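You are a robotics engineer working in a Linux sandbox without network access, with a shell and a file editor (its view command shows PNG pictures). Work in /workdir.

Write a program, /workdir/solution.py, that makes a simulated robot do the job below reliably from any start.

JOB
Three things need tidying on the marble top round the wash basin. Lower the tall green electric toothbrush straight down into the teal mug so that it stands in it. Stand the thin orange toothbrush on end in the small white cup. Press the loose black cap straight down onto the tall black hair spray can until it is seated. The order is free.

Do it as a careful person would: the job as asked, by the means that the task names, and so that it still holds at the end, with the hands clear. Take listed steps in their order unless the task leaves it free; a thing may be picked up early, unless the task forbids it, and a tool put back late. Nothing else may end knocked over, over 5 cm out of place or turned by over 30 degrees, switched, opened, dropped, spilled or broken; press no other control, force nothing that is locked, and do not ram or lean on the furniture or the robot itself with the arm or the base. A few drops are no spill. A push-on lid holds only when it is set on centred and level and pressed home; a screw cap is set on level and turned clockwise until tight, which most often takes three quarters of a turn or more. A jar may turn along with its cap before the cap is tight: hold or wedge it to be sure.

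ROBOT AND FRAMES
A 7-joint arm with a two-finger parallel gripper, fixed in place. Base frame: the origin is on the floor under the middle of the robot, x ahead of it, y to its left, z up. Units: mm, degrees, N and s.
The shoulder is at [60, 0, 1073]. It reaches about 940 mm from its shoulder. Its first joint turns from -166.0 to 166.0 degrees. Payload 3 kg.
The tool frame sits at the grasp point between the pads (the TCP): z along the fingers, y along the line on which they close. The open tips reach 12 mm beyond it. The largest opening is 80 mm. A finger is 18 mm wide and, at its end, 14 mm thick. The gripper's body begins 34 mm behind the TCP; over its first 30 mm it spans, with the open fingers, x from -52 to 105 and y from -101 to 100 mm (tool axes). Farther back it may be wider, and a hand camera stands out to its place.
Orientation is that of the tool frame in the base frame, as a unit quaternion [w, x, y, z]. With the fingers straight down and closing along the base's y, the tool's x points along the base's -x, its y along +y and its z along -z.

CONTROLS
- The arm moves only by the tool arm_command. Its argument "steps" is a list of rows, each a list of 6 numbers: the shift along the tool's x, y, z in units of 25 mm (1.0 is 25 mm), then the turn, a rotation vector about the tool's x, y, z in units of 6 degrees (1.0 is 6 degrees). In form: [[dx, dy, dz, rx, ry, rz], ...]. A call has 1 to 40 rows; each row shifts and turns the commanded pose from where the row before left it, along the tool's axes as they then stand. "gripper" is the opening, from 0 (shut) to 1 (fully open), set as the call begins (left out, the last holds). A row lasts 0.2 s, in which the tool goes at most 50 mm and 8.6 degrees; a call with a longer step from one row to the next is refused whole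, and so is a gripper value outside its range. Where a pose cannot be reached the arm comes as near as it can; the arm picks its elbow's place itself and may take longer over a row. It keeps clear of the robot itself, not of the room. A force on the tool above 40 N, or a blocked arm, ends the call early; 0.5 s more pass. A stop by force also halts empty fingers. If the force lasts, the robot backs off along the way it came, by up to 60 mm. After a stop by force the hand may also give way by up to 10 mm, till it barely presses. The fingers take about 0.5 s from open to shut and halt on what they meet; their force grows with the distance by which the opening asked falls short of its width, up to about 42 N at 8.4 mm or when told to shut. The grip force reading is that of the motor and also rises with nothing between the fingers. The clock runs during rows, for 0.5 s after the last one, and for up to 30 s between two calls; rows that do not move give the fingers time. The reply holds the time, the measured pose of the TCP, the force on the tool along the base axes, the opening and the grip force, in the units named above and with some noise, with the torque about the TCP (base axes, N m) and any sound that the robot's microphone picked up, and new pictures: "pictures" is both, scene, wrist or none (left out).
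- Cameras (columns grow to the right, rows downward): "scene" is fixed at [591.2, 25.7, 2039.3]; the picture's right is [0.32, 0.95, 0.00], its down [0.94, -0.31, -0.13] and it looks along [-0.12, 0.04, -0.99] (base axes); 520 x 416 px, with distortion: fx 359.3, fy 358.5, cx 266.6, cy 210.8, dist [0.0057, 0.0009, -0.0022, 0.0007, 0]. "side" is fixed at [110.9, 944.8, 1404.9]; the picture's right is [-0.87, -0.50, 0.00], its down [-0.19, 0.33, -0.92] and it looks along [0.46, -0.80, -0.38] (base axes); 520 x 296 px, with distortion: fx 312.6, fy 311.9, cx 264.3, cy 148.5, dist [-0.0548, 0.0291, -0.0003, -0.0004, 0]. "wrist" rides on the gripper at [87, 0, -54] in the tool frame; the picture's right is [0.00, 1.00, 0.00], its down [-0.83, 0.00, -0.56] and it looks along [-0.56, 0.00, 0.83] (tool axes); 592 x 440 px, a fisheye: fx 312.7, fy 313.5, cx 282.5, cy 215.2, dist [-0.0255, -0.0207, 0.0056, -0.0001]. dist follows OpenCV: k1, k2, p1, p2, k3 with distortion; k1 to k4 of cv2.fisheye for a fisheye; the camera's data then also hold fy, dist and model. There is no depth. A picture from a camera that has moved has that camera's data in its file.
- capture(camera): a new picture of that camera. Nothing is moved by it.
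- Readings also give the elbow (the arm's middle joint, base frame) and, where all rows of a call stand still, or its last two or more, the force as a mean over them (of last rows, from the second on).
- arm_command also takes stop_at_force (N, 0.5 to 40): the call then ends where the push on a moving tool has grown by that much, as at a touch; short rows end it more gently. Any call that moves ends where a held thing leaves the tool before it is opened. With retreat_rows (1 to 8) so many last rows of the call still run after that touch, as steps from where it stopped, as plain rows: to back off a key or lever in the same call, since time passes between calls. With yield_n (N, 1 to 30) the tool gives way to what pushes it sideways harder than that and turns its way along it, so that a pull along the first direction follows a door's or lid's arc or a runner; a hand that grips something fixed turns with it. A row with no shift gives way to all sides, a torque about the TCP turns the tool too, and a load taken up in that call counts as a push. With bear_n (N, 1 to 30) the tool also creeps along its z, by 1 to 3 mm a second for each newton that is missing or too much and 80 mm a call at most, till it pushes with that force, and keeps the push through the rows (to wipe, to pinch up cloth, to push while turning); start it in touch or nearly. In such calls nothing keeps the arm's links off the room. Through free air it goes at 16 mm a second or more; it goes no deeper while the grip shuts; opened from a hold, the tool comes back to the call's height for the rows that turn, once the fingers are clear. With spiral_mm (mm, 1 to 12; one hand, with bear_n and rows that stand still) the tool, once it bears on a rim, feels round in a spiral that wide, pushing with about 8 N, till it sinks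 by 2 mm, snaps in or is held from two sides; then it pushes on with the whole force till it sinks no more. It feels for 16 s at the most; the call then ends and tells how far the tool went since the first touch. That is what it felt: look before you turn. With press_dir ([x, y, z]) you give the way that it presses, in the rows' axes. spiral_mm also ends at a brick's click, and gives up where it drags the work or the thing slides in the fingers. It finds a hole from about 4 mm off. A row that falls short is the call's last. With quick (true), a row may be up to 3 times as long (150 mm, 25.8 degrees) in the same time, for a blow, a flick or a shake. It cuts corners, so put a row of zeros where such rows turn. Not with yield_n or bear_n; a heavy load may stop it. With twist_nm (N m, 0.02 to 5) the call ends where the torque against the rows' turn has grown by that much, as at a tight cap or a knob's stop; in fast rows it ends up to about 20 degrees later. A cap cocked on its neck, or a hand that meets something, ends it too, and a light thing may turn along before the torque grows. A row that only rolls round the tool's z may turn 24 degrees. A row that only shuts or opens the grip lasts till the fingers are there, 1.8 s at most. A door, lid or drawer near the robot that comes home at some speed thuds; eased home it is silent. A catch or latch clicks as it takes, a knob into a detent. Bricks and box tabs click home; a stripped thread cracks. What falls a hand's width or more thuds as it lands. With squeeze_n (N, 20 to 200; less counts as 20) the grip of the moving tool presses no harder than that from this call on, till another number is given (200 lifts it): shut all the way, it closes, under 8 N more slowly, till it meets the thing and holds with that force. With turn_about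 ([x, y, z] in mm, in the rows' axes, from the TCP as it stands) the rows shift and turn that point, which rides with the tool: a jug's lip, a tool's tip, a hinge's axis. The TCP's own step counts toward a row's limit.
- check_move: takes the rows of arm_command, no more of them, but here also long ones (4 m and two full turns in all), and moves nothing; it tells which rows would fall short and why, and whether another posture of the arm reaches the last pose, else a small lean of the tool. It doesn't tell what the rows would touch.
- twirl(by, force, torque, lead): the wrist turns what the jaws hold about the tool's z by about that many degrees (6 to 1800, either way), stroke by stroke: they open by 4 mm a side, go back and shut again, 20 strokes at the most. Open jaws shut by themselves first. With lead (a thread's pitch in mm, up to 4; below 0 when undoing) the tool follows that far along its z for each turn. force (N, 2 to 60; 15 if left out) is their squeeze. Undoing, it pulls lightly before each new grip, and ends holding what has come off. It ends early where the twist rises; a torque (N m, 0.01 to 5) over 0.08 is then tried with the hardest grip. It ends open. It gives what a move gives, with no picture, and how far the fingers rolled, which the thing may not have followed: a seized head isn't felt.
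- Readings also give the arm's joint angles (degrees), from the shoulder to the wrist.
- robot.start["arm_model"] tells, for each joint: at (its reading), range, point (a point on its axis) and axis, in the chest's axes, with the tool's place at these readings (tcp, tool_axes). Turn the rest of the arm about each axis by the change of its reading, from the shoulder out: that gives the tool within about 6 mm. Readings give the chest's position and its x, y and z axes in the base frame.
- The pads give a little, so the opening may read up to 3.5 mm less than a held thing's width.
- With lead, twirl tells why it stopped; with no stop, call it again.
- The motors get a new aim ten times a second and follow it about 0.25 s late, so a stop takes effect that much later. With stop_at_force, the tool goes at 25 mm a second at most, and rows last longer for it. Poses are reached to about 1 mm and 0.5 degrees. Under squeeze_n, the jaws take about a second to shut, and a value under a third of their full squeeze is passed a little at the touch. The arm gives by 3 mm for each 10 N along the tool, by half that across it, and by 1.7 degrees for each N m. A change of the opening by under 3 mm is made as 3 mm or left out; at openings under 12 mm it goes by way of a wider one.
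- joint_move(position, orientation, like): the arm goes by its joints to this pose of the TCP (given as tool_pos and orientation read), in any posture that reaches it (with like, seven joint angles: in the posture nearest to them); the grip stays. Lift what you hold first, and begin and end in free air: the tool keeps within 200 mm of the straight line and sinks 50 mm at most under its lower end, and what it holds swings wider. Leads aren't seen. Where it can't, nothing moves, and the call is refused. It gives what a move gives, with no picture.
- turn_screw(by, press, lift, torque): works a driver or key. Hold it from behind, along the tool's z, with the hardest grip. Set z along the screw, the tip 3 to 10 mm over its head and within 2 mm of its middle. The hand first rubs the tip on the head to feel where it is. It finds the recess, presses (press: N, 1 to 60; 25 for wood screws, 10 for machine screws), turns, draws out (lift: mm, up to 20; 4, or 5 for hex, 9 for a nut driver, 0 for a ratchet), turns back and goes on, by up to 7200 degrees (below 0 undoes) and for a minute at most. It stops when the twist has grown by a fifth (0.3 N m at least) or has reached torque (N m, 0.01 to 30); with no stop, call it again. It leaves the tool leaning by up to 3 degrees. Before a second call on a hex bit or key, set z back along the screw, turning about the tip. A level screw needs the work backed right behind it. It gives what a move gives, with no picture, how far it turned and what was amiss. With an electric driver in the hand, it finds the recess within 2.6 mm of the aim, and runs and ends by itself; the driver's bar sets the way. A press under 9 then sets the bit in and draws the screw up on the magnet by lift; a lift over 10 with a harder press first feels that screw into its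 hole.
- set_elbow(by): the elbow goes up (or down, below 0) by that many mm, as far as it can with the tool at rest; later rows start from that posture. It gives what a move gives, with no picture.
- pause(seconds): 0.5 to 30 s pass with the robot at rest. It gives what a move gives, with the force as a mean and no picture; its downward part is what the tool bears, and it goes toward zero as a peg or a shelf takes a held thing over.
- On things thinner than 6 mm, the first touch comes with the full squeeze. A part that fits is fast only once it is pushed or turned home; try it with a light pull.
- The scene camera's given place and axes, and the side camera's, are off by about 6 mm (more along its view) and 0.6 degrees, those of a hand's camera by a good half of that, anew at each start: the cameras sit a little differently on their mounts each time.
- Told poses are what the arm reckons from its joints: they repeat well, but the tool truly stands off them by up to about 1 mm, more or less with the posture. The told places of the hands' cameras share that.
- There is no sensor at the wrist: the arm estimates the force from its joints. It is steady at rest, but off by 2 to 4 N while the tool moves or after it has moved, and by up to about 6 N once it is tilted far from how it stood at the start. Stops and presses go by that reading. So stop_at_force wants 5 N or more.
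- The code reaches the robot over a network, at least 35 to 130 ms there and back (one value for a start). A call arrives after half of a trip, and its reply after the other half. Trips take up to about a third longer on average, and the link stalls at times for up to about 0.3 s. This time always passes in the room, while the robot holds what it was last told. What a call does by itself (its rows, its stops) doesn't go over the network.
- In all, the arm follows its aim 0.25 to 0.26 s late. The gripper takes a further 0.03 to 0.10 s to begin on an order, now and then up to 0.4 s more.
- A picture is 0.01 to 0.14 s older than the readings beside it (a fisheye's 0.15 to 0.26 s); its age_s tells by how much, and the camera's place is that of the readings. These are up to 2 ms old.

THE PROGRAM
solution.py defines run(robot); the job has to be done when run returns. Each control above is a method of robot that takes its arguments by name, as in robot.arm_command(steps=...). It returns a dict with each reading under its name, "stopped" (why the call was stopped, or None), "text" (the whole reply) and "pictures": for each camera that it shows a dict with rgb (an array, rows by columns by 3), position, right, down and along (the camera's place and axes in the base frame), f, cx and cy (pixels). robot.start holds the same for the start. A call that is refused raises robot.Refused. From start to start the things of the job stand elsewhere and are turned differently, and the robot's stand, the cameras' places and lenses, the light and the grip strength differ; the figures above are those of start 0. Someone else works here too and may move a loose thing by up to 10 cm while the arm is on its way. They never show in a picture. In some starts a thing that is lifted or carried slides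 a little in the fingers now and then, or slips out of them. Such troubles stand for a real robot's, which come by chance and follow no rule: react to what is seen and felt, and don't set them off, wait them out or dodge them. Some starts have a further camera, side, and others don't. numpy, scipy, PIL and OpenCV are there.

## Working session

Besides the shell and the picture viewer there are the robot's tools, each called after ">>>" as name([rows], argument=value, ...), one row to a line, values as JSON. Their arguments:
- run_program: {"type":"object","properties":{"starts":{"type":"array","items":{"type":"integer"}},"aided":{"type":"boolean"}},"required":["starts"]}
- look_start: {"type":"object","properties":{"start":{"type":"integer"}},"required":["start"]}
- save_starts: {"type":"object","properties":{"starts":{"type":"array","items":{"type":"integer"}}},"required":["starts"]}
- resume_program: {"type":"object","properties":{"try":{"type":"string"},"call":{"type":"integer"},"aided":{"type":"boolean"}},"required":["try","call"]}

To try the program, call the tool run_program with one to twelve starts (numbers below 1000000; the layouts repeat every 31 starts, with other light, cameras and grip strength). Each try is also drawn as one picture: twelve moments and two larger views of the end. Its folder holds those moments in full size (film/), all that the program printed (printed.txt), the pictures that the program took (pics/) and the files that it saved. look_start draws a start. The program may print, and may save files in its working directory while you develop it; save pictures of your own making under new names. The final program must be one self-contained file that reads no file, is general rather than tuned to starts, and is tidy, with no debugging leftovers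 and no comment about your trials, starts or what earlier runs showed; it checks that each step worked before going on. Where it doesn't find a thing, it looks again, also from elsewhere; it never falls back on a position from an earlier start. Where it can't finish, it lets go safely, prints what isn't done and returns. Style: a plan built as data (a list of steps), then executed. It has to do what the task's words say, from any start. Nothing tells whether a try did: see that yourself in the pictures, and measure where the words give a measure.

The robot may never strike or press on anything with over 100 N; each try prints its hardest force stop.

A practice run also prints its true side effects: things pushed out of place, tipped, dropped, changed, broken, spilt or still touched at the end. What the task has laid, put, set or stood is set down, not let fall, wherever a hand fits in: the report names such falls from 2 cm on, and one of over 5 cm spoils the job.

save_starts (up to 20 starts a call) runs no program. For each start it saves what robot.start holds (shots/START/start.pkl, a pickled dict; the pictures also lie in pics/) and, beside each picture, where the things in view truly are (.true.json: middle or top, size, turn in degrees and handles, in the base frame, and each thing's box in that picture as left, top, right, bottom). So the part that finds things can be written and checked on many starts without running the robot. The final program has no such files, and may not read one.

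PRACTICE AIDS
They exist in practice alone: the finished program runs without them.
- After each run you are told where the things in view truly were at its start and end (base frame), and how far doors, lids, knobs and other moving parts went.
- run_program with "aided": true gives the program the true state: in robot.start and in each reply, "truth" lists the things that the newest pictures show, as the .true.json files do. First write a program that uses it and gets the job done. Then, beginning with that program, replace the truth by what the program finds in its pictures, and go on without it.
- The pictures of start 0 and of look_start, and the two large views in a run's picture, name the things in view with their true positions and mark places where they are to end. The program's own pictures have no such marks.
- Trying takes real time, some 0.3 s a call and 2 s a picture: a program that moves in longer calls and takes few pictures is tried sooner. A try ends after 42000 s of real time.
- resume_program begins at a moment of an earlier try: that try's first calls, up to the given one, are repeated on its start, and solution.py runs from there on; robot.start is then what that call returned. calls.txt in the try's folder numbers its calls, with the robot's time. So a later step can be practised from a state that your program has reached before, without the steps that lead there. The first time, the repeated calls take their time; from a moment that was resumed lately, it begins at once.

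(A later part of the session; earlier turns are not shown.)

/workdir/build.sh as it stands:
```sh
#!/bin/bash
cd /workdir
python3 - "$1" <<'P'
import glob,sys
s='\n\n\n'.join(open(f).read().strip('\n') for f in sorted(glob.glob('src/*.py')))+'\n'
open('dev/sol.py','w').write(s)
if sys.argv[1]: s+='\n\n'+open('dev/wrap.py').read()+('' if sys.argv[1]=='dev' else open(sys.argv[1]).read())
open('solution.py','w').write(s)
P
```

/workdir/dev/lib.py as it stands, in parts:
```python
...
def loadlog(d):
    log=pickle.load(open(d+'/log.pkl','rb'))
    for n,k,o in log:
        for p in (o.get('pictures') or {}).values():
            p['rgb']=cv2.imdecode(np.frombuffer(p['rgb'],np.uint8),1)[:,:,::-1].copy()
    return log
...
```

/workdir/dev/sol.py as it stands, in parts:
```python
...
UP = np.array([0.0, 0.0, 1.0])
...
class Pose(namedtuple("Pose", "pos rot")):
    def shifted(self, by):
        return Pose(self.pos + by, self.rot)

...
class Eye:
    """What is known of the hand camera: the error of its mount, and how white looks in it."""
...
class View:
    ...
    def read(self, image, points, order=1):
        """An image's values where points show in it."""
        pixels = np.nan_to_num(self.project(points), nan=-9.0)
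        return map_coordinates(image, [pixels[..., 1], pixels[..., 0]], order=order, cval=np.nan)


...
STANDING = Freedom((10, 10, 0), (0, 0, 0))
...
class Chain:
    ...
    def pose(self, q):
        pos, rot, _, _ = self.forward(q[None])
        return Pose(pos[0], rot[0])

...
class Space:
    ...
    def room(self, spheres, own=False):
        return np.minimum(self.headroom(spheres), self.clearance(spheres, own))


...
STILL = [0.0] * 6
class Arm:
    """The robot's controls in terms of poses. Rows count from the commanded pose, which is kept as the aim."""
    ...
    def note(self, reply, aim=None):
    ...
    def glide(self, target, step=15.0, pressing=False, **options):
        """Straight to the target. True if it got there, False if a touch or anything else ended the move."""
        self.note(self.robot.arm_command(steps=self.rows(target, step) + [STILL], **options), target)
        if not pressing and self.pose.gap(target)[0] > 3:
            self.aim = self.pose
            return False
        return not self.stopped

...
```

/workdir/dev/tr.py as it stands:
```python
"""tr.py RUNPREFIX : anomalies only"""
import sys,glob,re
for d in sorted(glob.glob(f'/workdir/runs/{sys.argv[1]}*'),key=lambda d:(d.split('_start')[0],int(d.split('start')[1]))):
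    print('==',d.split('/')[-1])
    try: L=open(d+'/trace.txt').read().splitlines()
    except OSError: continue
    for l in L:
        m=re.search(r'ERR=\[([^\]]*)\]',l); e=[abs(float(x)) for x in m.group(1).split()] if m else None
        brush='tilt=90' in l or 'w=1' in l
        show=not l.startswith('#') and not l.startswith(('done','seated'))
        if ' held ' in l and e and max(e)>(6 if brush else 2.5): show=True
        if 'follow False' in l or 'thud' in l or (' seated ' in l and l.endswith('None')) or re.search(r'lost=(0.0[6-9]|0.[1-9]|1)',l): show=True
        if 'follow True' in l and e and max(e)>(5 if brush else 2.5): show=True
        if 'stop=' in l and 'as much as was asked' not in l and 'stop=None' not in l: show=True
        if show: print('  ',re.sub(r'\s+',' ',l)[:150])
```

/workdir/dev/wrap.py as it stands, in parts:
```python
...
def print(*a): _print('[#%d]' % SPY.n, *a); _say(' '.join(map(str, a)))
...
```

```bash
cd /workdir
python3 dev/tr.py 014 | grep -v 'no room to'
```

```text
== 014_start8
   #28 follow True toothbrush c=[560.7 566.4 989. ] tilt=0 b=0 ERR=[ 0.7 -2.6 0. ] truetilt=0 [0.66 0.56]
   #36 held s=123.2 slant=80.2 w=26.0 lost=0.07/3680 toothbrush c=[ 602.3 596.5 1142.9] tilt=0 b=-25 ERR=[ 0.3 -0.5 -0.1] truetilt=1
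   #40 held s=123.2 slant=80.2 w=26.0 lost=0.06/3680 toothbrush c=[ 730.6 521.3 1094.6] tilt=0 b=-91 ERR=[ 0.6 -0.7 -0.4] truetilt=1
   #104 arm_command stop=stopped in row 4: the held thing left the tool; the commanded pose is now the measured one heard=thud F=[-1.7, -0.6, -3.1] at [5
   stand the orange toothbrush in the cup: something is in the hand's way
   stand the orange toothbrush in the cup: the orange toothbrush slipped out of the fingers
   #134 follow True cap c=[ 629.9 -205.7 900. ] tilt=0 b=0 ERR=[-0.1 -2.7 0. ] truetilt=0 [0.42 0.72]
   #138 held s=26.2 slant=40.0 w=43.3 lost=0.08/13612 cap c=[ 630.7 -205.8 969.4] tilt=0 b=-90 ERR=[ 0.7 0.2 -0.6] truetilt=0
   press the cap onto the spray can: the black cap has shifted in the fingers
   #139 held s=26.2 slant=40.0 w=43.3 lost=0.09/13612 cap c=[ 630.7 -205.8 969.4] tilt=0 b=-90 ERR=[ 0.7 0.2 -0.6] truetilt=0
   #170 held s=24.4 slant=39.9 w=43.3 lost=0.06/13522 cap c=[ 630.7 -206.8 970.6] tilt=0 b=-90 ERR=[ 0.7 0.2 -0.4] truetilt=0
   #176 held s=24.4 slant=39.9 w=43.3 lost=0.06/13522 cap c=[ 672.1 -125.1 1119.9] tilt=0 b=96 ERR=[ 0.1 -0.1 -0.1] truetilt=0
   #178 held s=24.4 slant=39.9 w=47.7 lost=0.06/13522 cap c=[ 671.6 -124.9 1103.9] tilt=0 b=101 ERR=[-0.4 0.1 -0.1] truetilt=0
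   NOT done: stand the orange toothbrush in the cup
== 014_start11
   #143 follow True can c=[752.8 -94.2 979. ] tilt=0 b=0 ERR=[ 2.8 -0.2 0. ] truetilt=0 [0.33 0.9 ]
   #145 follow True can c=[753.7 -93.5 979. ] tilt=0 b=0 ERR=[3.7 0.5 0. ] truetilt=0 [0.42 0.86]
   #147 follow True can c=[754.1 -93.5 979. ] tilt=0 b=0 ERR=[4.1 0.5 0. ] truetilt=0 [0.36 0.75]
   #161 arm_command stop=stopped in row 4: the force on the tool passed its limit at 42 N (the readings are from after the stop); the c heard=None F=[3.9
   NOT done: press the cap onto the spray can
== 014_start12
== 014_start13
== 014_start14
   #32 follow True mug c=[682.8 582.5 927.5] tilt=0 b=0 ERR=[2.8 0.5 0. ] truetilt=None ERR=[ 2.8 0.5 -0.5] truetilt=0 [0.84 0.61]
   #34 follow True mug c=[682.8 582.5 927.5] tilt=0 b=0 ERR=[2.8 0.5 0. ] truetilt=None ERR=[ 2.8 0.5 -0.5] truetilt=0 [0.1 0.04]
   #36 follow True mug c=[682.8 582.5 927.5] tilt=0 b=0 ERR=[2.8 0.5 0. ] truetilt=None ERR=[ 2.8 0.5 -0.5] truetilt=0 [0.1 0.04]
   #61 follow False toothbrush c=[640.1 478.6 885. ] tilt=90 b=-167 ERR=[-57.9 30.6 -4. ] truetilt=0 [0.01 1. ]
   stand the orange toothbrush in the cup: the orange toothbrush is no longer where it was
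   #123 follow True cap c=[ 582.9 -145.1 900. ] tilt=0 b=0 ERR=[ 2.9 -2.1 0. ] truetilt=0 [0.75 0.95]
   #125 follow True cap c=[ 583.3 -146. 900. ] tilt=0 b=0 ERR=[ 3.3 -3. 0. ] truetilt=0 [0.64 1. ]
   #127 follow True cap c=[ 583.5 -146. 900. ] tilt=0 b=0 ERR=[ 3.5 -3. 0. ] truetilt=0 [0.39 1. ]
   #131 held s=25.5 slant=22.4 w=41.2 lost=0.02/17311 cap c=[ 583. -146.1 969.7] tilt=0 b=-77 ERR=[ 2. -3.1 -0.3] truetilt=0
   #134 held s=25.5 slant=22.4 w=41.2 lost=0.02/17311 cap c=[ 636.7 -139.1 1125.4] tilt=0 b=-58 ERR=[ 1.7 -3.1 -0.6] truetilt=0
   #134 follow True can c=[ 649. -162.2 979. ] tilt=0 b=0 ERR=[ 3. -2.2 0. ] truetilt=0 [0.32 0.81]
   #136 held s=25.5 slant=22.4 w=41.2 lost=0.02/17311 cap c=[ 648. -161.9 1119.5] tilt=0 b=151 ERR=[ 2. -2.9 0.5] truetilt=0
   #136 follow True can c=[ 649.8 -163.5 979. ] tilt=0 b=0 ERR=[ 3.8 -3.5 0. ] truetilt=0 [0.24 0.86]
   #138 held s=25.5 slant=22.4 w=45.4 lost=0.00/17311 cap c=[ 649. -163.2 1104. ] tilt=0 b=126 ERR=[ 2. -3.2 -0. ] truetilt=0
   #138 follow True can c=[ 649.9 -163.7 979. ] tilt=0 b=0 ERR=[ 3.9 -3.7 0. ] truetilt=0 [0.38 0.73]
== 014_start15
   #60 follow False toothbrush c=[676.6 371. 885. ] tilt=90 b=12 ERR=[ 76.6 -45. -4. ] truetilt=0 [-0.01 1. ]
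   stand the orange toothbrush in the cup: the orange toothbrush is no longer where it was
   #114 held s=108.7 slant=80.0 w=12.2 lost=0.10/3007 toothbrush c=[ 529.2 394.9 1094.1] tilt=0 b=95 ERR=[ 5.2 -0.1 3.1] truetilt=90
   #116 held s=108.7 slant=80.0 w=12.2 lost=0.09/3007 toothbrush c=[ 579.2 500.5 1089.2] tilt=0 b=-121 ERR=[5.2 0.5 3.2] truetilt=90
   #118 held s=108.7 slant=80.0 w=12.2 lost=0.09/3007 toothbrush c=[ 579.2 500.5 1050.7] tilt=0 b=-119 ERR=[5.2 0.5 2.7] truetilt=90
   #160 follow True can c=[ 752.6 -233.3 979. ] tilt=0 b=0 ERR=[2.6 1.7 0. ] truetilt=0 [0.33 0.87]
   #162 follow True can c=[ 752.7 -233.2 979. ] tilt=0 b=0 ERR=[2.7 1.8 0. ] truetilt=0 [0.38 0.77]
   NOT done: press the cap onto the spray can
== 014_start16
   #33 held s=122.0 slant=79.6 w=25.3 lost=0.03/3793 toothbrush c=[ 732.2 -47.6 1142.8] tilt=0 b=-105 ERR=[-0.8 -0.6 4.8] truetilt=0
   #35 held s=122.0 slant=79.6 w=25.3 lost=0.03/3793 toothbrush c=[ 898.8 -42.9 1137.5] tilt=0 b=-105 ERR=[-0.2 -0.9 4.5] truetilt=0
   #37 held s=122.0 slant=79.6 w=25.3 lost=0.03/3793 toothbrush c=[ 899.1 -42.7 1093.8] tilt=0 b=-105 ERR=[ 0.1 -0.7 4.8] truetilt=0
   #61 follow False toothbrush c=[813.4 -76.1 885. ] tilt=90 b=115 ERR=[ 60.4 -61.1 -4. ] truetilt=0 [-0.01 1. ]
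   stand the orange toothbrush in the cup: the orange toothbrush is no longer where it was
   #150 follow True cap c=[ 316.6 -486.7 900. ] tilt=0 b=0 ERR=[ 1.6 -2.7 0. ] truetilt=0 [0.77 1. ]
   #152 follow True cap c=[ 316.9 -487. 900. ] tilt=0 b=0 ERR=[ 1.9 -3. 0. ] truetilt=0 [0.96 1. ]
   #156 held s=24.7 slant=21.7 w=41.3 lost=0.01/18344 cap c=[ 316.4 -487.2 970.3] tilt=0 b=-150 ERR=[ 1.4 -3.2 0.3] truetilt=0
   #160 held s=24.7 slant=21.7 w=40.0 lost=0.00/18344 cap c=[ 415.5 -592.7 1125. ] tilt=0 b=95 ERR=[ 1.5 -2.7 0. ] truetilt=0
   #162 held s=24.7 slant=21.7 w=40.0 lost=0.00/18344 cap c=[ 432.3 -609.7 1120.2] tilt=0 b=-88 ERR=[ 1.3 -2.7 0.2] truetilt=0
   #162 follow True can c=[ 434.2 -611.3 979. ] tilt=0 b=0 ERR=[ 3.2 -3.3 0. ] truetilt=0 [0.23 0.96]
   #164 follow True can c=[ 434.2 -611.2 979. ] tilt=0 b=0 ERR=[ 3.2 -3.2 0. ] truetilt=0 [0.24 0.82]
== 014_start17
```

View /workdir/runs/014_start8/film.png

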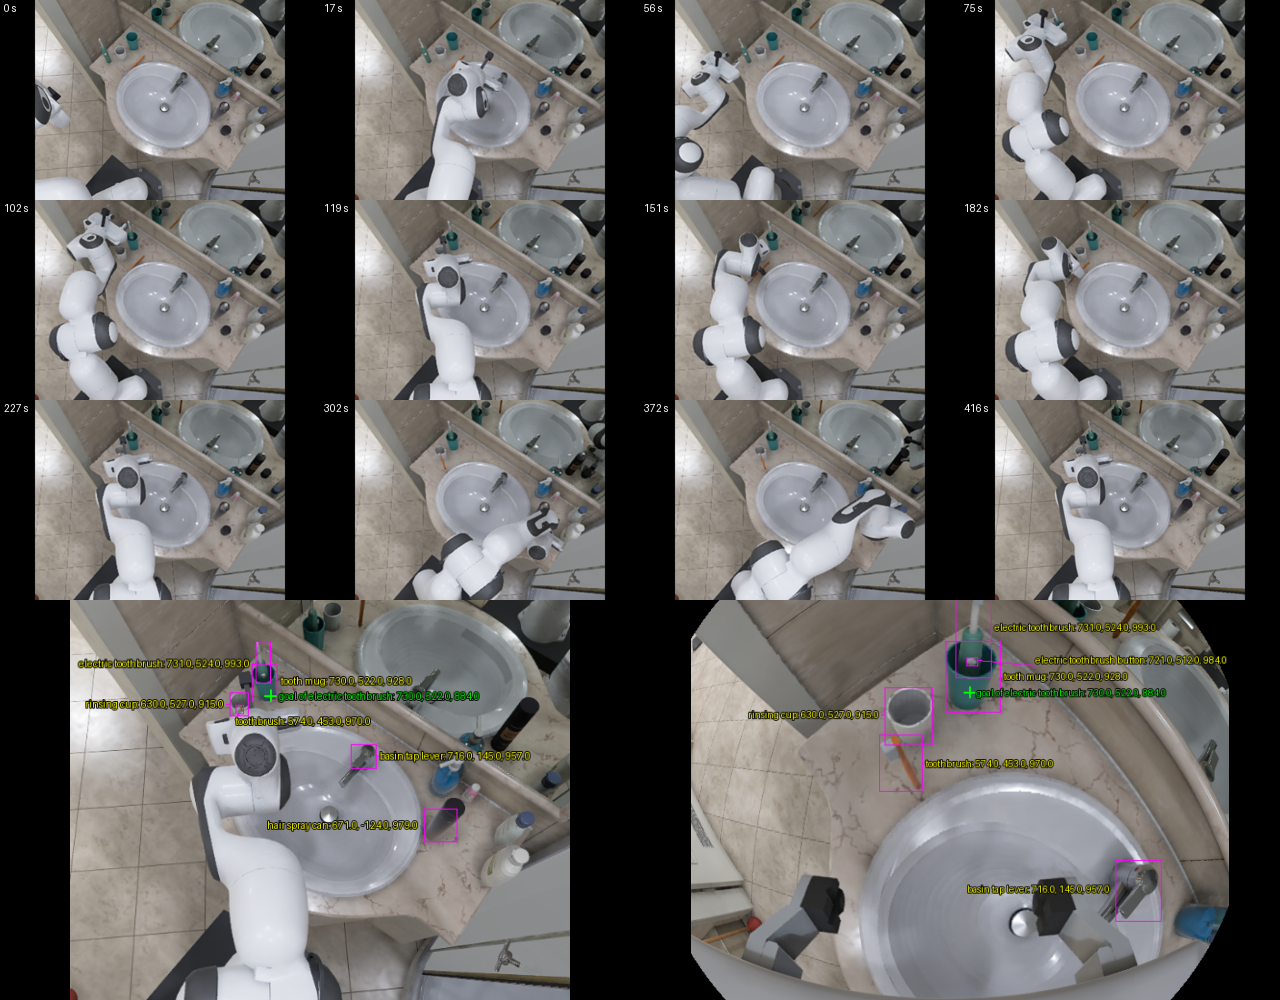

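```bash
cd /workdir && export OMP_NUM_THREADS=1 OPENBLAS_NUM_THREADS=1 && sed -n '/^#8[0-9]/,/^#125/p' runs/014_start8/trace.txt | cut -c1-220 | head -50; cat > dev/calls.py <<'E'
"""calls.py RUN a b : readings of calls"""
import sys; sys.path.insert(0,'/workdir/dev')
from data import *
log=loadlog('/workdir/runs/'+sys.argv[1]);a,b=map(int,sys.argv[2:4])
for n,k,o in log[1:]:
    if a<=k['n']<=b:
        kk={x:y for x,y in k.items() if x not in('steps','n','position','orientation','like')}
        tr=[(t['name'][-12:],t.get('centre'),t.get('tilt')) for t in (o.get('truth') or []) if o.get('pictures') and 'centre' in t and any(w in t['name'] for w in sys.argv[4:])]
        print(k['n'],n[:5],len(k.get('steps',[])),kk,'t',o.get('time_s'),o.get('tool_pos'),'F',o.get('ft_force'),'w',o.get('grip_width'),'g',o.get('gripper_force'),(o.get('stopped') or '')[:45],o.get('heard') or '',tr or '')
E
python3 dev/calls.py 014_start8 92 107 toothbrush | cut -c1-260; python3 dev/calls.py 014_start11 143 164 spray | cut -c1-260;  python3 dev/calls.py 014_start15 160 180 spray | cut -c1-260
```

```text
#82  search all score 0.93 toothbrush c=[540.7 469.  885. ] tilt=90 b=178 ERR=[-0.3 -1.  -4. ] truetilt=0
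#82 transfer orange toothbrush cost 2.1 w32
#90 follow True toothbrush c=[540.5 469.1 885. ] tilt=90 b=179 ERR=[-0.5 -0.9 -4. ] truetilt=0 [0.95 1.  ]
#92 follow True toothbrush c=[540.6 469.  885. ] tilt=90 b=179 ERR=[-0.4 -1.  -4. ] truetilt=0 [0.87 0.91]
#94 follow True toothbrush c=[540.5 469.  885. ] tilt=90 b=179 ERR=[-0.5 -1.  -4. ] truetilt=0 [0.71 0.64]
#98 held s=109.3 slant=80.0 w=12.2 lost=0.00/3086 toothbrush c=[541.4 469.7 954.9] tilt=90 b=179 ERR=[-0.6 -0.3 -4.1] truetilt=0
#103 held s=109.3 slant=80.0 w=12.2 lost=0.01/3086 toothbrush c=[ 563.9  431.7 1094. ] tilt=0 b=161 ERR=[ 3.9 -1.3  1. ] truetilt=90
#103 follow True cup c=[631.4 525.9 915. ] tilt=0 b=0 ERR=[ 1.4 -1.1  0. ] truetilt=0 [0.82 0.68]
#104 arm_command stop=stopped in row 4: the held thing left the tool; the commanded pose is now the measured one heard=thud F=[-1.7, -0.6, -3.1] at [573.4, 460.2, 1111.3] w=0.0
stand the orange toothbrush in the cup: something is in the hand's way
stand the orange toothbrush in the cup: the orange toothbrush slipped out of the fingers
#118  search all score 0.49 toothbrush c=[643.2 509.9 885. ] tilt=90 b=42 ERR=[ 69.2  56.9 -85. ] truetilt=90
#124  search all score 0.64 toothbrush c=[633.9 518.1 885. ] tilt=90 b=51 ERR=[ 59.9  65.1 -85. ] truetilt=90
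#124 transfer orange toothbrush None
#124 transfer orange toothbrush cost 2.5 w32
#124 transfer orange toothbrush cost 2.4 w32
#124 transfer orange toothbrush cost 2.3 w32
#124 transfer orange toothbrush cost 3.6 w32
#124 transfer orange toothbrush cost 3.1 w32
#124 transfer orange toothbrush cost 3.8 w32
#124 transfer orange toothbrush cost 3.5 w32
#124 transfer orange toothbrush cost 2.3 w32
#124 drag None
stand the orange toothbrush in the cup: there is no room to grasp the orange toothbrush
#124 transfer orange toothbrush None
#124 transfer orange toothbrush cost 2.5 w32
#124 transfer orange toothbrush cost 2.4 w32
#124 transfer orange toothbrush cost 2.3 w32
#124 transfer orange toothbrush cost 3.6 w32
#124 transfer orange toothbrush cost 3.1 w32
#124 transfer orange toothbrush cost 3.8 w32
#124 transfer orange toothbrush cost 3.5 w32
#124 transfer orange toothbrush cost 2.3 w32
#124 drag None
stand the orange toothbrush in the cup: there is no room to grasp the orange toothbrush
#124 transfer orange toothbrush None
#124 transfer orange toothbrush cost 2.5 w32
#124 transfer orange toothbrush cost 2.4 w32
#124 transfer orange toothbrush cost 2.3 w32
#124 transfer orange toothbrush cost 3.6 w32
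#124 transfer orange toothbrush cost 3.1 w32
#124 transfer orange toothbrush cost 3.8 w32
#124 transfer orange toothbrush cost 3.5 w32
#124 transfer orange toothbrush cost 2.3 w32
#124 drag None
stand the orange toothbrush in the cup: there is no room to grasp the orange toothbrush
#124 transfer orange toothbrush None
#124 transfer orange toothbrush cost 2.5 w32
#124 transfer orange toothbrush cost 2.4 w32
#124 transfer orange toothbrush cost 2.3 w32
92 arm_c 2 {'pictures': 'wrist'} t 186.7 [516.0, 469.4, 929.1] F [-0.9, -1.0, -0.5] w 32.3 g 0.1   [('c toothbrush', [731.0, 524.0, 993.0], 0), ('toothbrush', [541.0, 470.0, 889.0], 0)]
93 arm_c 9 {'stop_at_force': 8} t 189.3 [521.2, 469.1, 894.4] F [1.3, -0.8, -1.9] w 32.3 g 0.1   
94 arm_c 2 {'pictures': 'wrist'} t 190.2 [521.2, 469.1, 894.5] F [1.1, -0.6, -2.1] w 32.3 g 0.1   [('c toothbrush', [731.0, 524.0, 993.0], 0), ('toothbrush', [541.0, 470.0, 889.0], 0)]
95 arm_c 5 {'gripper': 0.0, 'squeeze_n': 200} t 192.2 [521.2, 469.2, 894.5] F [1.4, -1.0, -1.7] w 12.2 g 25.9   
96 arm_c 2 {'pictures': 'wrist'} t 193.3 [521.2, 469.2, 894.5] F [1.4, -1.1, -1.8] w 12.2 g 25.9   [('c toothbrush', [731.0, 524.0, 993.0], 0), ('toothbrush', [541.0, 469.0, 889.0], 0)]
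97 arm_c 10 {} t 195.9 [522.1, 470.0, 964.3] F [-0.5, -0.6, -1.0] w 12.2 g 26.1   
98 arm_c 2 {'pictures': 'wrist'} t 196.9 [522.1, 470.0, 964.4] F [-0.2, -0.4, -1.1] w 12.2 g 26.1   [('c toothbrush', [731.0, 524.0, 993.0], 0), ('toothbrush', [542.0, 470.0, 959.0], 0)]
99 joint 0 {} t 198.9 [499.1, 374.3, 1047.3] F [1.3, -0.2, -2.7] w 12.2 g 25.8   
100 joint 0 {} t 200.6 [517.5, 367.6, 1046.4] F [-1.3, -0.3, -0.3] w 12.2 g 26.3   
101 joint 0 {} t 202.4 [542.2, 383.6, 1071.0] F [-1.0, 0.1, -2.8] w 12.2 g 26.5   
102 joint 0 {} t 204.1 [554.4, 433.8, 1113.2] F [0.3, 0.0, -2.1] w 12.2 g 26.1   
103 arm_c 2 {'pictures': 'wrist'} t 205.0 [554.5, 433.4, 1113.2] F [0.3, -0.2, -2.3] w 12.2 g 25.6   [('c toothbrush', [731.0, 524.0, 993.0], 0), ('toothbrush', [560.0, 433.0, 1093.0], 90), ('brush button', [721.0, 512.0, 984.0], None)]
104 arm_c 13 {'stop_at_force': 8} t 206.9 [573.4, 460.2, 1111.3] F [-1.7, -0.6, -3.1] w 0.0 g 18.5 stopped in row 4: the held thing left the too thud 
105 arm_c 5 {} t 208.5 [553.7, 434.0, 1112.9] F [0.4, 0.8, -2.8] w 0.0 g 18.9   
106 arm_c 2 {'pictures': 'wrist'} t 209.5 [553.8, 434.0, 1112.9] F [0.4, 1.0, -2.7] w 0.0 g 18.6   [('c toothbrush', [731.0, 524.0, 993.0], 0), ('toothbrush', [574.0, 455.0, 970.0], 90), ('brush button', [721.0, 512.0, 984.0], None)]
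107 joint 0 {} t 210.5 [554.4, 434.2, 1166.4] F [0.6, 0.9, -3.6] w 0.0 g 18.9   
143 arm_c 2 {'pictures': 'wrist'} t 280.1 [726.3, -95.2, 1129.3] F [3.3, -0.8, -1.0] w 40.1 g 18.9   [('ir spray can', [750.0, -94.0, 979.0], 0), ('pray can cap', [727.0, -95.0, 1124.0], 1)]
144 arm_c 4 {'stop_at_force': 8} t 282.1 [751.8, -94.6, 1125.0] F [3.3, 0.7, -1.5] w 40.1 g 19.1   
145 arm_c 2 {'pictures': 'wrist'} t 283.0 [751.8, -94.6, 1125.1] F [3.3, 0.7, -1.4] w 40.1 g 19.3   [('ir spray can', [750.0, -94.0, 979.0], 0), ('pray can cap', [752.0, -94.0, 1120.0], 0)]
146 arm_c 5 {'stop_at_force': 8} t 285.3 [752.2, -93.9, 1108.9] F [4.1, -0.1, -1.0] w 44.5 g 23.0   
147 arm_c 2 {'pictures': 'wrist'} t 286.2 [752.2, -93.9, 1108.9] F [4.0, 0.1, -0.9] w 44.5 g 23.3   [('ir spray can', [750.0, -94.0, 979.0], 0), ('pray can cap', [752.0, -94.0, 1104.0], 0)]
148 arm_c 6 {'stop_at_force': 8} t 288.2 [752.5, -94.0, 1087.2] F [2.0, 0.3, -1.2] w 44.5 g 23.9   
149 arm_c 18 {'stop_at_force': 6} t 292.0 [752.7, -93.7, 1074.5] F [3.0, 0.6, -1.9] w 44.5 g 23.6 stopped in row 16: the force on the tool chan  
150 arm_c 4 {} t 293.4 [752.7, -93.7, 1074.5] F [2.9, 0.6, 1.5] w 44.5 g 23.6   
151 arm_c 4 {} t 294.8 [752.7, -93.7, 1074.5] F [2.4, 1.0, 4.9] w 44.5 g 23.2   
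152 arm_c 4 {} t 296.1 [752.7, -93.7, 1074.5] F [2.4, 0.9, 7.9] w 44.5 g 23.3   
153 arm_c 4 {} t 297.5 [752.8, -93.7, 1074.5] F [2.8, 1.5, 10.5] w 44.5 g 23.6   
154 arm_c 4 {} t 298.9 [752.8, -93.7, 1074.4] F [2.2, 1.3, 13.9] w 44.5 g 23.3   
155 arm_c 4 {} t 300.3 [752.9, -93.8, 1074.4] F [2.1, 1.8, 16.7] w 44.5 g 23.3   
156 arm_c 4 {} t 301.6 [752.9, -93.8, 1074.4] F [1.5, 1.9, 20.0] w 44.5 g 23.5   
157 arm_c 4 {} t 303.0 [752.9, -93.8, 1074.3] F [1.5, 2.2, 22.9] w 44.5 g 23.4   
158 arm_c 4 {} t 304.4 [752.5, -93.9, 1069.4] F [1.3, 2.5, 20.4] w 44.3 g 23.6   
159 arm_c 4 {} t 305.9 [752.6, -94.0, 1069.4] F [1.9, 2.8, 23.1] w 44.3 g 22.7   
160 arm_c 4 {} t 307.3 [752.6, -94.0, 1069.4] F [2.1, 3.0, 26.3] w 44.3 g 22.5   
161 arm_c 4 {} t 308.6 [753.2, -94.5, 1064.7] F [3.9, 0.0, 2.0] w 44.3 g 23.0 stopped in row 4: the force on the tool passe  
162 arm_c 2 {} t 309.6 [753.5, -94.1, 1064.7] F [3.0, -0.6, 0.4] w 44.3 g 22.5   
163 arm_c 5 {'gripper': 0.975} t 311.4 [753.5, -94.1, 1064.7] F [2.9, -0.4, -0.2] w 78.3 g 0.0   
164 arm_c 10 {} t 314.0 [719.3, -94.1, 1125.8] F [2.8, 0.0, -0.5] w 78.3 g 0.1   
160 arm_c 2 {'pictures': 'wrist'} t 317.2 [750.7, -233.1, 1124.0] F [-1.1, 1.7, -0.4] w 41.8 g 17.8   [('ir spray can', [750.0, -235.0, 979.0], 0), ('pray can cap', [751.0, -234.0, 1119.0], 0)]
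161 arm_c 5 {'stop_at_force': 8} t 319.4 [753.0, -232.5, 1108.3] F [1.3, 0.7, -0.3] w 45.5 g 17.6   
162 arm_c 2 {'pictures': 'wrist'} t 320.4 [752.9, -232.5, 1108.4] F [1.4, 0.6, -0.5] w 45.8 g 17.9   [('ir spray can', [750.0, -235.0, 979.0], 0), ('pray can cap', [753.0, -233.0, 1104.0], 0)]
163 arm_c 6 {'stop_at_force': 8} t 322.3 [752.8, -232.4, 1086.3] F [0.0, -1.7, -1.2] w 45.8 g 18.1   
164 arm_c 18 {'stop_at_force': 6} t 325.6 [752.4, -233.1, 1075.7] F [-0.7, -1.8, -0.9] w 45.5 g 17.5 stopped in row 14: the force on the tool chan  
165 arm_c 4 {} t 327.0 [752.3, -233.1, 1075.7] F [-0.4, -1.6, 2.1] w 45.5 g 17.7   
166 arm_c 4 {} t 328.3 [752.6, -233.1, 1075.6] F [-2.0, -1.8, 4.9] w 45.5 g 17.6   
167 arm_c 4 {} t 329.7 [752.6, -233.3, 1075.6] F [-0.7, -1.4, 7.8] w 45.5 g 17.5   
168 arm_c 4 {} t 331.6 [752.5, -233.1, 1068.1] F [-1.4, -0.7, 0.0] w 44.5 g 16.7   
169 arm_c 2 {} t 332.5 [752.5, -233.0, 1068.1] F [-1.3, -0.8, 0.1] w 44.5 g 16.5   
170 arm_c 5 {'gripper': 0.975} t 334.3 [752.5, -233.0, 1068.1] F [-1.0, -0.6, -1.4] w 78.5 g 0.0   
171 arm_c 10 {} t 336.8 [720.0, -233.0, 1129.8] F [1.1, 0.0, -1.2] w 78.5 g 0.0   
172 joint 0 {} t 337.6 [720.1, -233.0, 1134.0] F [-0.2, 0.4, -2.7] w 78.5 g 0.1   
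173 arm_c 5 {'gripper': 1.0} t 339.2 [720.0, -233.0, 1134.2] F [-0.1, 0.5, -2.7] w 78.5 g 0.1   
174 joint 0 {} t 341.0 [609.9, -172.5, 1231.3] F [-1.6, -0.2, -2.3] w 78.5 g 0.0   
175 joint 0 {} t 342.6 [505.0, -114.7, 1170.3] F [-0.9, -1.6, -1.5] w 78.5 g 0.1   
176 arm_c 2 {'pictures': 'wrist'} t 343.6 [505.0, -114.8, 1170.3] F [-1.0, -1.4, -1.3] w 78.5 g 0.0   [('ir spray can', [750.0, -234.0, 979.0], 0), ('pray can cap', [750.0, -234.0, 1071.0], 0)]
177 joint 0 {} t 345.2 [509.4, -172.1, 1179.9] F [-0.9, -0.8, -2.6] w 78.5 g 0.1   
178 joint 0 {} t 346.8 [513.1, -195.5, 1179.0] F [-0.6, -0.5, 0.3] w 78.5 g 0.2   
179 joint 0 {} t 348.3 [525.4, -194.5, 1179.9] F [-1.4, -0.6, -1.8] w 78.5 g 0.0   
180 arm_c 2 {'pictures': 'wrist'} t 349.3 [525.6, -194.5, 1179.8] F [-1.1, -0.5, -1.9] w 78.5 g 0.1   [('ir spray can', [750.0, -234.0, 979.0], 0), ('pray can cap', [750.0, -234.0, 1071.0], 0)]
```

```bash
cd /workdir && export OMP_NUM_THREADS=1 OPENBLAS_NUM_THREADS=1 && python3 dev/calls.py 014_start11 165 175 spray | grep wrist | cut -c1-260; cat > tmp/s2.py <<'E'
import sys,glob; sys.path.insert(0,'/workdir/dev')
from data import *
for d in sorted(glob.glob('/workdir/runs/01[234]*')):
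    log=loadlog(d);out=d.split('/')[-1]+' ';sn=[i for i,(n,k,o) in enumerate(log) if o.get('heard') and 'snap' in str(o.get('heard'))]
    def cc(rng):
        for i in rng:
            o=log[i][2]
            if o.get('pictures'):
                T={t['name']:t for t in o.get('truth') or []}
                if 'hair spray can cap' in T and 'hair spray can' in T and 'centre' in T['hair spray can cap'] and T['hair spray can cap']['centre'][2]>1000: return np.array(T['hair spray can cap']['centre'])-T['hair spray can']['centre'],T['hair spray can cap'].get('tilt'),i
    last=[i for i,(n,k,o) in enumerate(log) if k.get('stop_at_force')==6]
    i=last[-1]
    out+='before %s after %s '%(cc(range(i,0,-1)),cc(range(i,len(log))))
    if sn: out+='snap +%d F %.0f->%.0f grip %.0f'%(sn[0]-i,log[sn[0]-1][2]['ft_force'][2],log[sn[0]][2]['ft_force'][2],log[sn[0]][2]['gripper_force'])
    print(out)
E
python3 tmp/s2.py; python3 - <<'E'
import sys; sys.path.insert(0,'/workdir/dev')
from data import *
log=loadlog('/workdir/runs/014_start11')
for n,k,o in log:
    if k.get('n') in (149,161): print(o['text'][:900]);print()
    if k.get('n') in (170,173) and o.get('pictures'): print([t for t in o['truth'] if 'spray' in t['name']])
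E
```

```text
169 arm_c 2 {'pictures': 'wrist'} t 320.7 [506.7, 34.5, 1169.7] F [4.7, -1.0, -3.8] w 78.3 g 0.1   [('ir spray can', [750.0, -94.0, 979.0], 0), ('pray can cap', [754.0, -94.0, 1069.0], 0)]
173 arm_c 2 {'pictures': 'wrist'} t 326.3 [527.3, -45.5, 1180.1] F [2.0, -0.9, 0.8] w 78.3 g 0.0   [('ir spray can', [750.0, -94.0, 979.0], 0), ('pray can cap', [754.0, -94.0, 1069.0], 0)]
012_start0 before (array([  0.,  -1., 103.]), 0, 112) after (array([ 0.,  0., 91.]), 0, 125) snap +7 F 17->18 grip 22
012_start1 before (array([  2.,   2., 103.]), 5, 180) after (array([ 0.,  0., 91.]), 0, 192) snap +6 F 15->17 grip 19
012_start2 before None after None 
012_start3 before (array([  1.,   0., 103.]), 0, 125) after (array([ 0.,  0., 91.]), 0, 136) snap +5 F 16->17 grip 20
013_start10 before (array([  1.,   0., 103.]), 0, 177) after (array([ 0.,  0., 91.]), 0, 187) snap +4 F 12->13 grip 22
013_start11 before (array([  1.,   1., 103.]), 0, 156) after (array([ 0.,  0., 91.]), 0, 167) snap +5 F 11->13 grip 24
013_start4 before (array([  1.,  -1., 103.]), 0, 128) after (array([ 0.,  0., 91.]), 0, 139) snap +5 F 11->14 grip 20
013_start5 before (array([  1.,   0., 104.]), 0, 149) after (array([ 0.,  0., 91.]), 0, 161) snap +6 F 18->22 grip 22
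013_start6 before (array([  1.,   0., 103.]), 0, 133) after (array([ 0.,  0., 91.]), 0, 143) snap +4 F 10->9 grip 25
013_start7 before (array([  1.,   0., 103.]), 0, 155) after (array([ 0.,  0., 91.]), 0, 166) snap +5 F 14->16 grip 22
013_start8 before None after None 
013_start9 before (array([  2.,   0., 103.]), 0, 158) after (array([ 0.,  0., 91.]), 0, 171) snap +7 F 17->10 grip 18
014_start11 before (array([  2.,   0., 125.]), 0, 147) after (array([ 4.,  0., 90.]), 0, 169) 
014_start12 before (array([  0.,  -1., 125.]), 0, 144) after (array([ 0.,  0., 91.]), 0, 158) snap +3 F 7->7 grip 16
014_start13 before (array([  0.,   1., 125.]), 0, 144) after (array([ 0.,  0., 91.]), 0, 162) snap +7 F 22->24 grip 22
014_start14 before (array([  1.,   0., 125.]), 0, 138) after (array([ 0.,  0., 91.]), 0, 154) snap +5 F 15->18 grip 19
014_start15 before (array([  3.,   2., 125.]), 0, 162) after (array([ 0.,  0., 92.]), 0, 176) 
014_start16 before (array([  2.,   0., 125.]), 0, 164) after (array([ 0.,  0., 91.]), 0, 180) snap +6 F 14->16 grip 21
014_start17 before (array([  0.,  -2., 126.]), 0, 118) after (array([ 0.,  0., 91.]), 0, 135) snap +6 F 17->18 grip 22
014_start8 before (array([  1.,  -2., 125.]), 0, 178) after (array([ 0.,  0., 91.]), 0, 196) snap +5 F 14->14 grip 26
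time_s: 292.0
tool_pos: [752.7, -93.7, 1074.5]
orientation: [0.239, -0.001, 0.971, -0.004]
ft_force: [3.0, 0.6, -1.9]
moment: [-0.06, 0.09, 0.25]
grip_width: 44.5
gripper_force: 23.6
joint angles: [14.6, 15.9, -23.9, 108.1, 18.1, 30.8, -20.4]
elbow: [222.0, 8.2, 1356.1]
joints allow a turn about the tool's z of: [160.0, -200.0]
chest position: [-0.0, 0.2, 1073.0]
chest axes: [[1.0, 0.0, 0.0], [0.0, 1.0, 0.0], [0.0, 0.0, 1.0]]
stopped in row 16: the force on the tool changed by as much as was asked; the commanded pose now lies on the row's line, as far along as the tool got

time_s: 308.6
tool_pos: [753.2, -94.5, 1064.7]
orientation: [0.246, 0.001, 0.969, -0.001]
ft_force: [3.9, 0.0, 2.0]
moment: [0.08, 0.16, 0.08]
grip_width: 44.3
gripper_force: 23.0
joint angles: [13.7, 16.4, -22.8, 109.1, 19.8, 28.6, -21.8]
elbow: [225.1, 7.2, 1355.0]
joints allow a turn about the tool's z of: [160.0, -200.0]
chest position: [0.0, 0.1, 1073.0]
chest axes: [[1.0, 0.0, 0.0], [0.0, 1.0, 0.0], [0.0, 0.0, 1.0]]
stops so far: 1, the hardest at 42 N
stopped in row 4: the force on the tool passed its limit at 42 N (the readings are from after the stop); the commanded pose is now the measured one

[{'name': 'hair spray can', 'centre': [750.0, -94.0, 979.0], 'size': [48.0, 47.0, 198.0], 'yaw': -134.0, 'tilt': 0, 'foot_top_z': [880.0, 1078.0]}, {'name': 'hair spray can cap', 'centre': [754.0, -94.0, 1069.0], 'size': [48.0, 48.0, 40.0], 'yaw': -113.0, 'tilt': 0, 'foot_top_z': [1049.0, 1089.0]}]
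```

```bash
cd /workdir && export OMP_NUM_THREADS=1 OPENBLAS_NUM_THREADS=1 && python3 dev/show.py 014_start11 143-147 014_start14 134-138 014_start14 123-127
```

```text
014_start11 [143, 145, 147]
014_start14 [134, 136, 138]
014_start14 [123, 125, 127]
```

View /workdir/tmp/a.png

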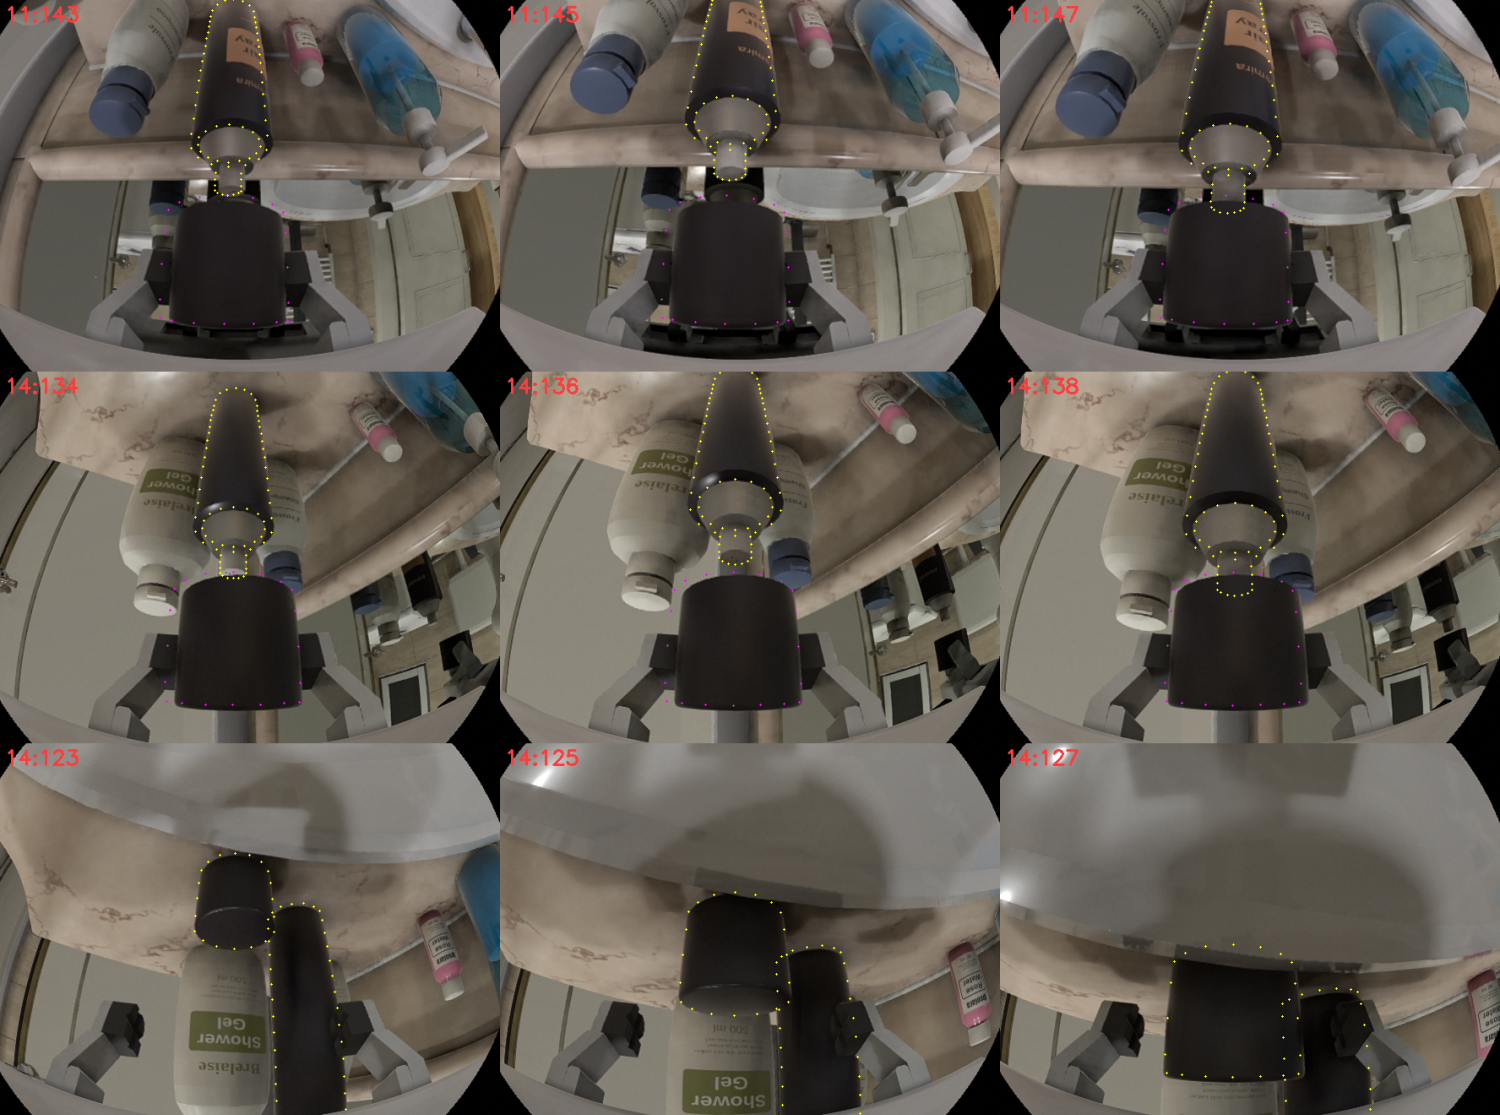

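```bash
cd /workdir && ls dev tmp | tr '\n' ' ' && cat > dev/x1.py <<'E'
def _mkarm(robot):
    if 'arm_model' not in robot.start:
        a = Arm.__new__(Arm); a.robot, a.eye = robot, Eye(); a.note(robot.start); return a
    return Arm(robot)
def _tr(arm, tag):
    o = arm.note(arm.robot.arm_command(steps=[STILL] * 2, pictures='wrist'), arm.aim)
    T = {t['name']: t for t in o['truth']}
    c, p = T['hair spray can'], T['hair spray can cap']
    print(tag, 'tcp', o['tool_pos'], 'F', o['ft_force'], 'w', o['grip_width'], 'can', c['centre'], c['tilt'], 'cap', p['centre'], p['tilt'])
def _run(robot):
    arm = _mkarm(robot); top = arm.aim
    for dx in (3, 1.5, 0, -0.7, -1.4, -2.1):
        arm.glide(top.shifted(np.array([dx, 0, 0])))
        arm.glide(arm.aim.shifted(-22 * UP), 5, stop_at_force=8); _tr(arm, 'dx %.1f at12' % dx)
        arm.glide(arm.aim.shifted(-20 * UP), 1.2, stop_at_force=6); _tr(arm, '   touch')
        for k in range(6):
            arm.glide(arm.aim.shifted(-2 * UP), 1.0, pressing=True)
            if arm.heard: print('heard', arm.heard, arm.force); _tr(arm, '  snapped'); return
        _tr(arm, '   pressed')
        arm.glide(top.shifted(np.array([dx, 0, 0])), 5)
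E
./build.sh dev/x1.py
```

```text
dev: cal.py calls.py data.py explore_head.py kin.py lib.py m1.py m2.py show.py sol.py t_drag.py t_probe.py t_survey.py top.py tr.py wrap.py  tmp: C.pkl a.jpg a.png b.png c1.py col.py crop.py d1.py e1.py e2.py e3.py edges.pkl eyes.pkl h0.py l1.py m_scene0.jpg m_scene1.jpg m_scene2.jpg m_side.jpg m_wrist0.jpg m_wrist1.jpg m_wrist2.jpg p1.py p2.py r1.py s1.py s2.py sheet.png sheet.py src_013 t1.py t2.py t3.py t4.py t5.py t6.py t7.py top.png 
```

>>> resume_program(try="014_start11", call=147, aided=true)

```text
start 11: the program ran to its end; ended at 361 s after 48 calls; force stops 0; side effects: hair spray/cap is still touched; picture: runs/015_start11/film.png
truly, at the start (base frame, mm): electric toothbrush middle [448.0, 639.0, 989.0], turned 105.0 degrees; tooth mug top [680.0, 636.0, 884.0], turned 180.0 degrees; toothbrush middle [658.0, 497.0, 889.0], turned 163.0 degrees; rinsing cup top [580.0, 641.0, 884.0], turned -180.0 degrees; hair spray can middle [750.0, -94.0, 979.0], turned -135.0 degrees
truly, at the end (base frame, mm): electric toothbrush middle [679.0, 638.0, 993.0], turned 63.0 degrees; toothbrush middle [573.0, 640.0, 974.0], turned -170.0 degrees; hair spray can middle [751.0, -94.0, 979.0], turned -135.0 degrees; hair spray can cap middle [752.0, -94.0, 1070.0], turned -113.0 degrees; shampoo flip cap middle [728.0, -161.0, 1038.0], turned to -0.0 degrees (shut 0.0, open 130.0); mini rose water bottle cap middle [765.0, -27.0, 957.0], turned -110.0 degrees; shampoo bottle middle [728.0, -161.0, 955.0], turned -160.0 degrees; soap dispenser pump middle [739.0, 54.0, 1057.0], slid to -0.0 (shut 0.0, open 14.0); shower gel flip cap middle [624.0, -189.0, 1068.0], turned to -0.0 degrees (shut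 0.0, open 130.0); mini rose water bottle middle [765.0, -27.0, 920.0], turned -110.0 degrees; soap dispenser middle [748.0, 49.0, 956.0], turned -120.0 degrees; shower gel bottle middle [624.0, -189.0, 970.0], turned -168.0 degrees; basin tap lever middle [666.0, 195.0, 957.0], turned to -0.0 degrees (shut 0.0, open 28.0); shower wall-side door middle [560.0, -386.0, 1017.0], turned to 31.0 degrees (shut 0.0, open 36.0)
truly, parts that move: shower gel flip cap turns from 0 (shut) to 130 (open) degrees: -0 at the start, -0 to -0 on the way, -0 at the end; soap dispenser pump slides from 0 (shut) to 14 (open) mm: -0 at the start, -0 to -0 on the way, -0 at the end; shampoo flip cap turns from 0 (shut) to 130 (open) degrees: -0 at the start, -0 to -0 on the way, -0 at the end; basin tap lever turns from 0 (shut) to 28 (open) degrees: -0 at the start, -0 to -0 on the way, -0 at the end; shower wall-side door turns from 0 (shut) to 36 (open) degrees: 31 at the start, 31 to 31 on the way, 31 at the end
[#3] dx 3.0 at12 tcp [755.5, -93.7, 1087.2] F [3.0, 0.0, -0.9] w 44.5 can [750.0, -94.0, 979.0] 0 cap [756.0, -93.0, 1082.0] 0
[#5]    touch tcp [756.2, -93.8, 1074.6] F [3.0, -0.3, -1.1] w 44.5 can [750.0, -94.0, 979.0] 0 cap [756.0, -93.0, 1070.0] 0
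[#12]    pressed tcp [756.3, -93.9, 1074.5] F [1.7, 1.3, 17.3] w 44.5 can [750.0, -94.0, 979.0] 0 cap [756.0, -94.0, 1069.0] 0
[#16] dx 1.5 at12 tcp [754.8, -93.5, 1086.6] F [2.6, 0.2, -1.2] w 44.5 can [750.0, -94.0, 979.0] 0 cap [755.0, -93.0, 1082.0] 1
[#18]    touch tcp [755.0, -94.2, 1074.5] F [3.5, -0.4, -0.4] w 44.5 can [750.0, -94.0, 979.0] 0 cap [755.0, -94.0, 1070.0] 1
[#25]    pressed tcp [755.0, -94.6, 1074.2] F [1.4, 0.7, 16.7] w 44.5 can [750.0, -94.0, 979.0] 0 cap [755.0, -94.0, 1070.0] 0
[#29] dx 0.0 at12 tcp [753.0, -93.9, 1087.7] F [3.9, -0.4, -0.1] w 44.5 can [750.0, -94.0, 979.0] 0 cap [753.0, -93.0, 1083.0] 1
[#31]    touch tcp [753.2, -94.2, 1076.3] F [2.4, 0.1, 0.2] w 44.5 can [750.0, -94.0, 979.0] 0 cap [753.0, -94.0, 1071.0] 1
[#38]    pressed tcp [753.1, -94.6, 1072.6] F [0.7, 0.1, 13.5] w 44.3 can [750.0, -94.0, 979.0] 0 cap [754.0, -94.0, 1070.0] 0
[#42] dx -0.7 at12 tcp [752.0, -93.2, 1086.0] F [2.6, 0.3, -1.5] w 44.3 can [750.0, -94.0, 979.0] 0 cap [752.0, -93.0, 1083.0] 0
[#44]    touch tcp [752.1, -94.3, 1075.6] F [4.2, 1.5, -0.1] w 44.3 can [751.0, -94.0, 979.0] 0 cap [751.0, -94.0, 1072.0] 4
[#47] heard snap [3.  0.6 7.2]
[#48]   snapped tcp [752.3, -94.1, 1073.3] F [3.1, 0.7, 6.2] w 44.3 can [751.0, -94.0, 979.0] 0 cap [752.0, -94.0, 1070.0] 1
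cpu 0 s
```

```bash
cd /workdir
python3 - <<'E'
s=open('/workdir/dev/x1.py').read()
s=s[:s.index('def _run')]+'''def _run(robot):
    arm = _mkarm(robot); top = arm.aim.shifted(-28 * UP)
    for dx, dy in [(d, 0) for d in (2, 1, 0, -1, -2, -3, -4, -5, -6, -7, -8)] + [(-3, d) for d in (-5, -4, -3, -2, 0, 2, 3, 4, 5)]:
        at = top.shifted(np.array([dx, dy, 0]))
        arm.glide(at, 5); f0 = arm.force.copy()
        arm.glide(at.shifted(-8.5 * UP), 2.0, pressing=True)
        print(dx, dy, np.round(arm.pose.pos - top.pos, 1), np.round(arm.force - f0, 1), arm.heard)
        if arm.heard: return
        if dx in (-3, 2, -8) and dy in (0, 5, -5): _tr(arm, '   ')
        arm.glide(at, 5)
'''
open('/workdir/dev/x2.py','w').write(s)
E
./build.sh dev/x2.py
```

```text
(no output)
```

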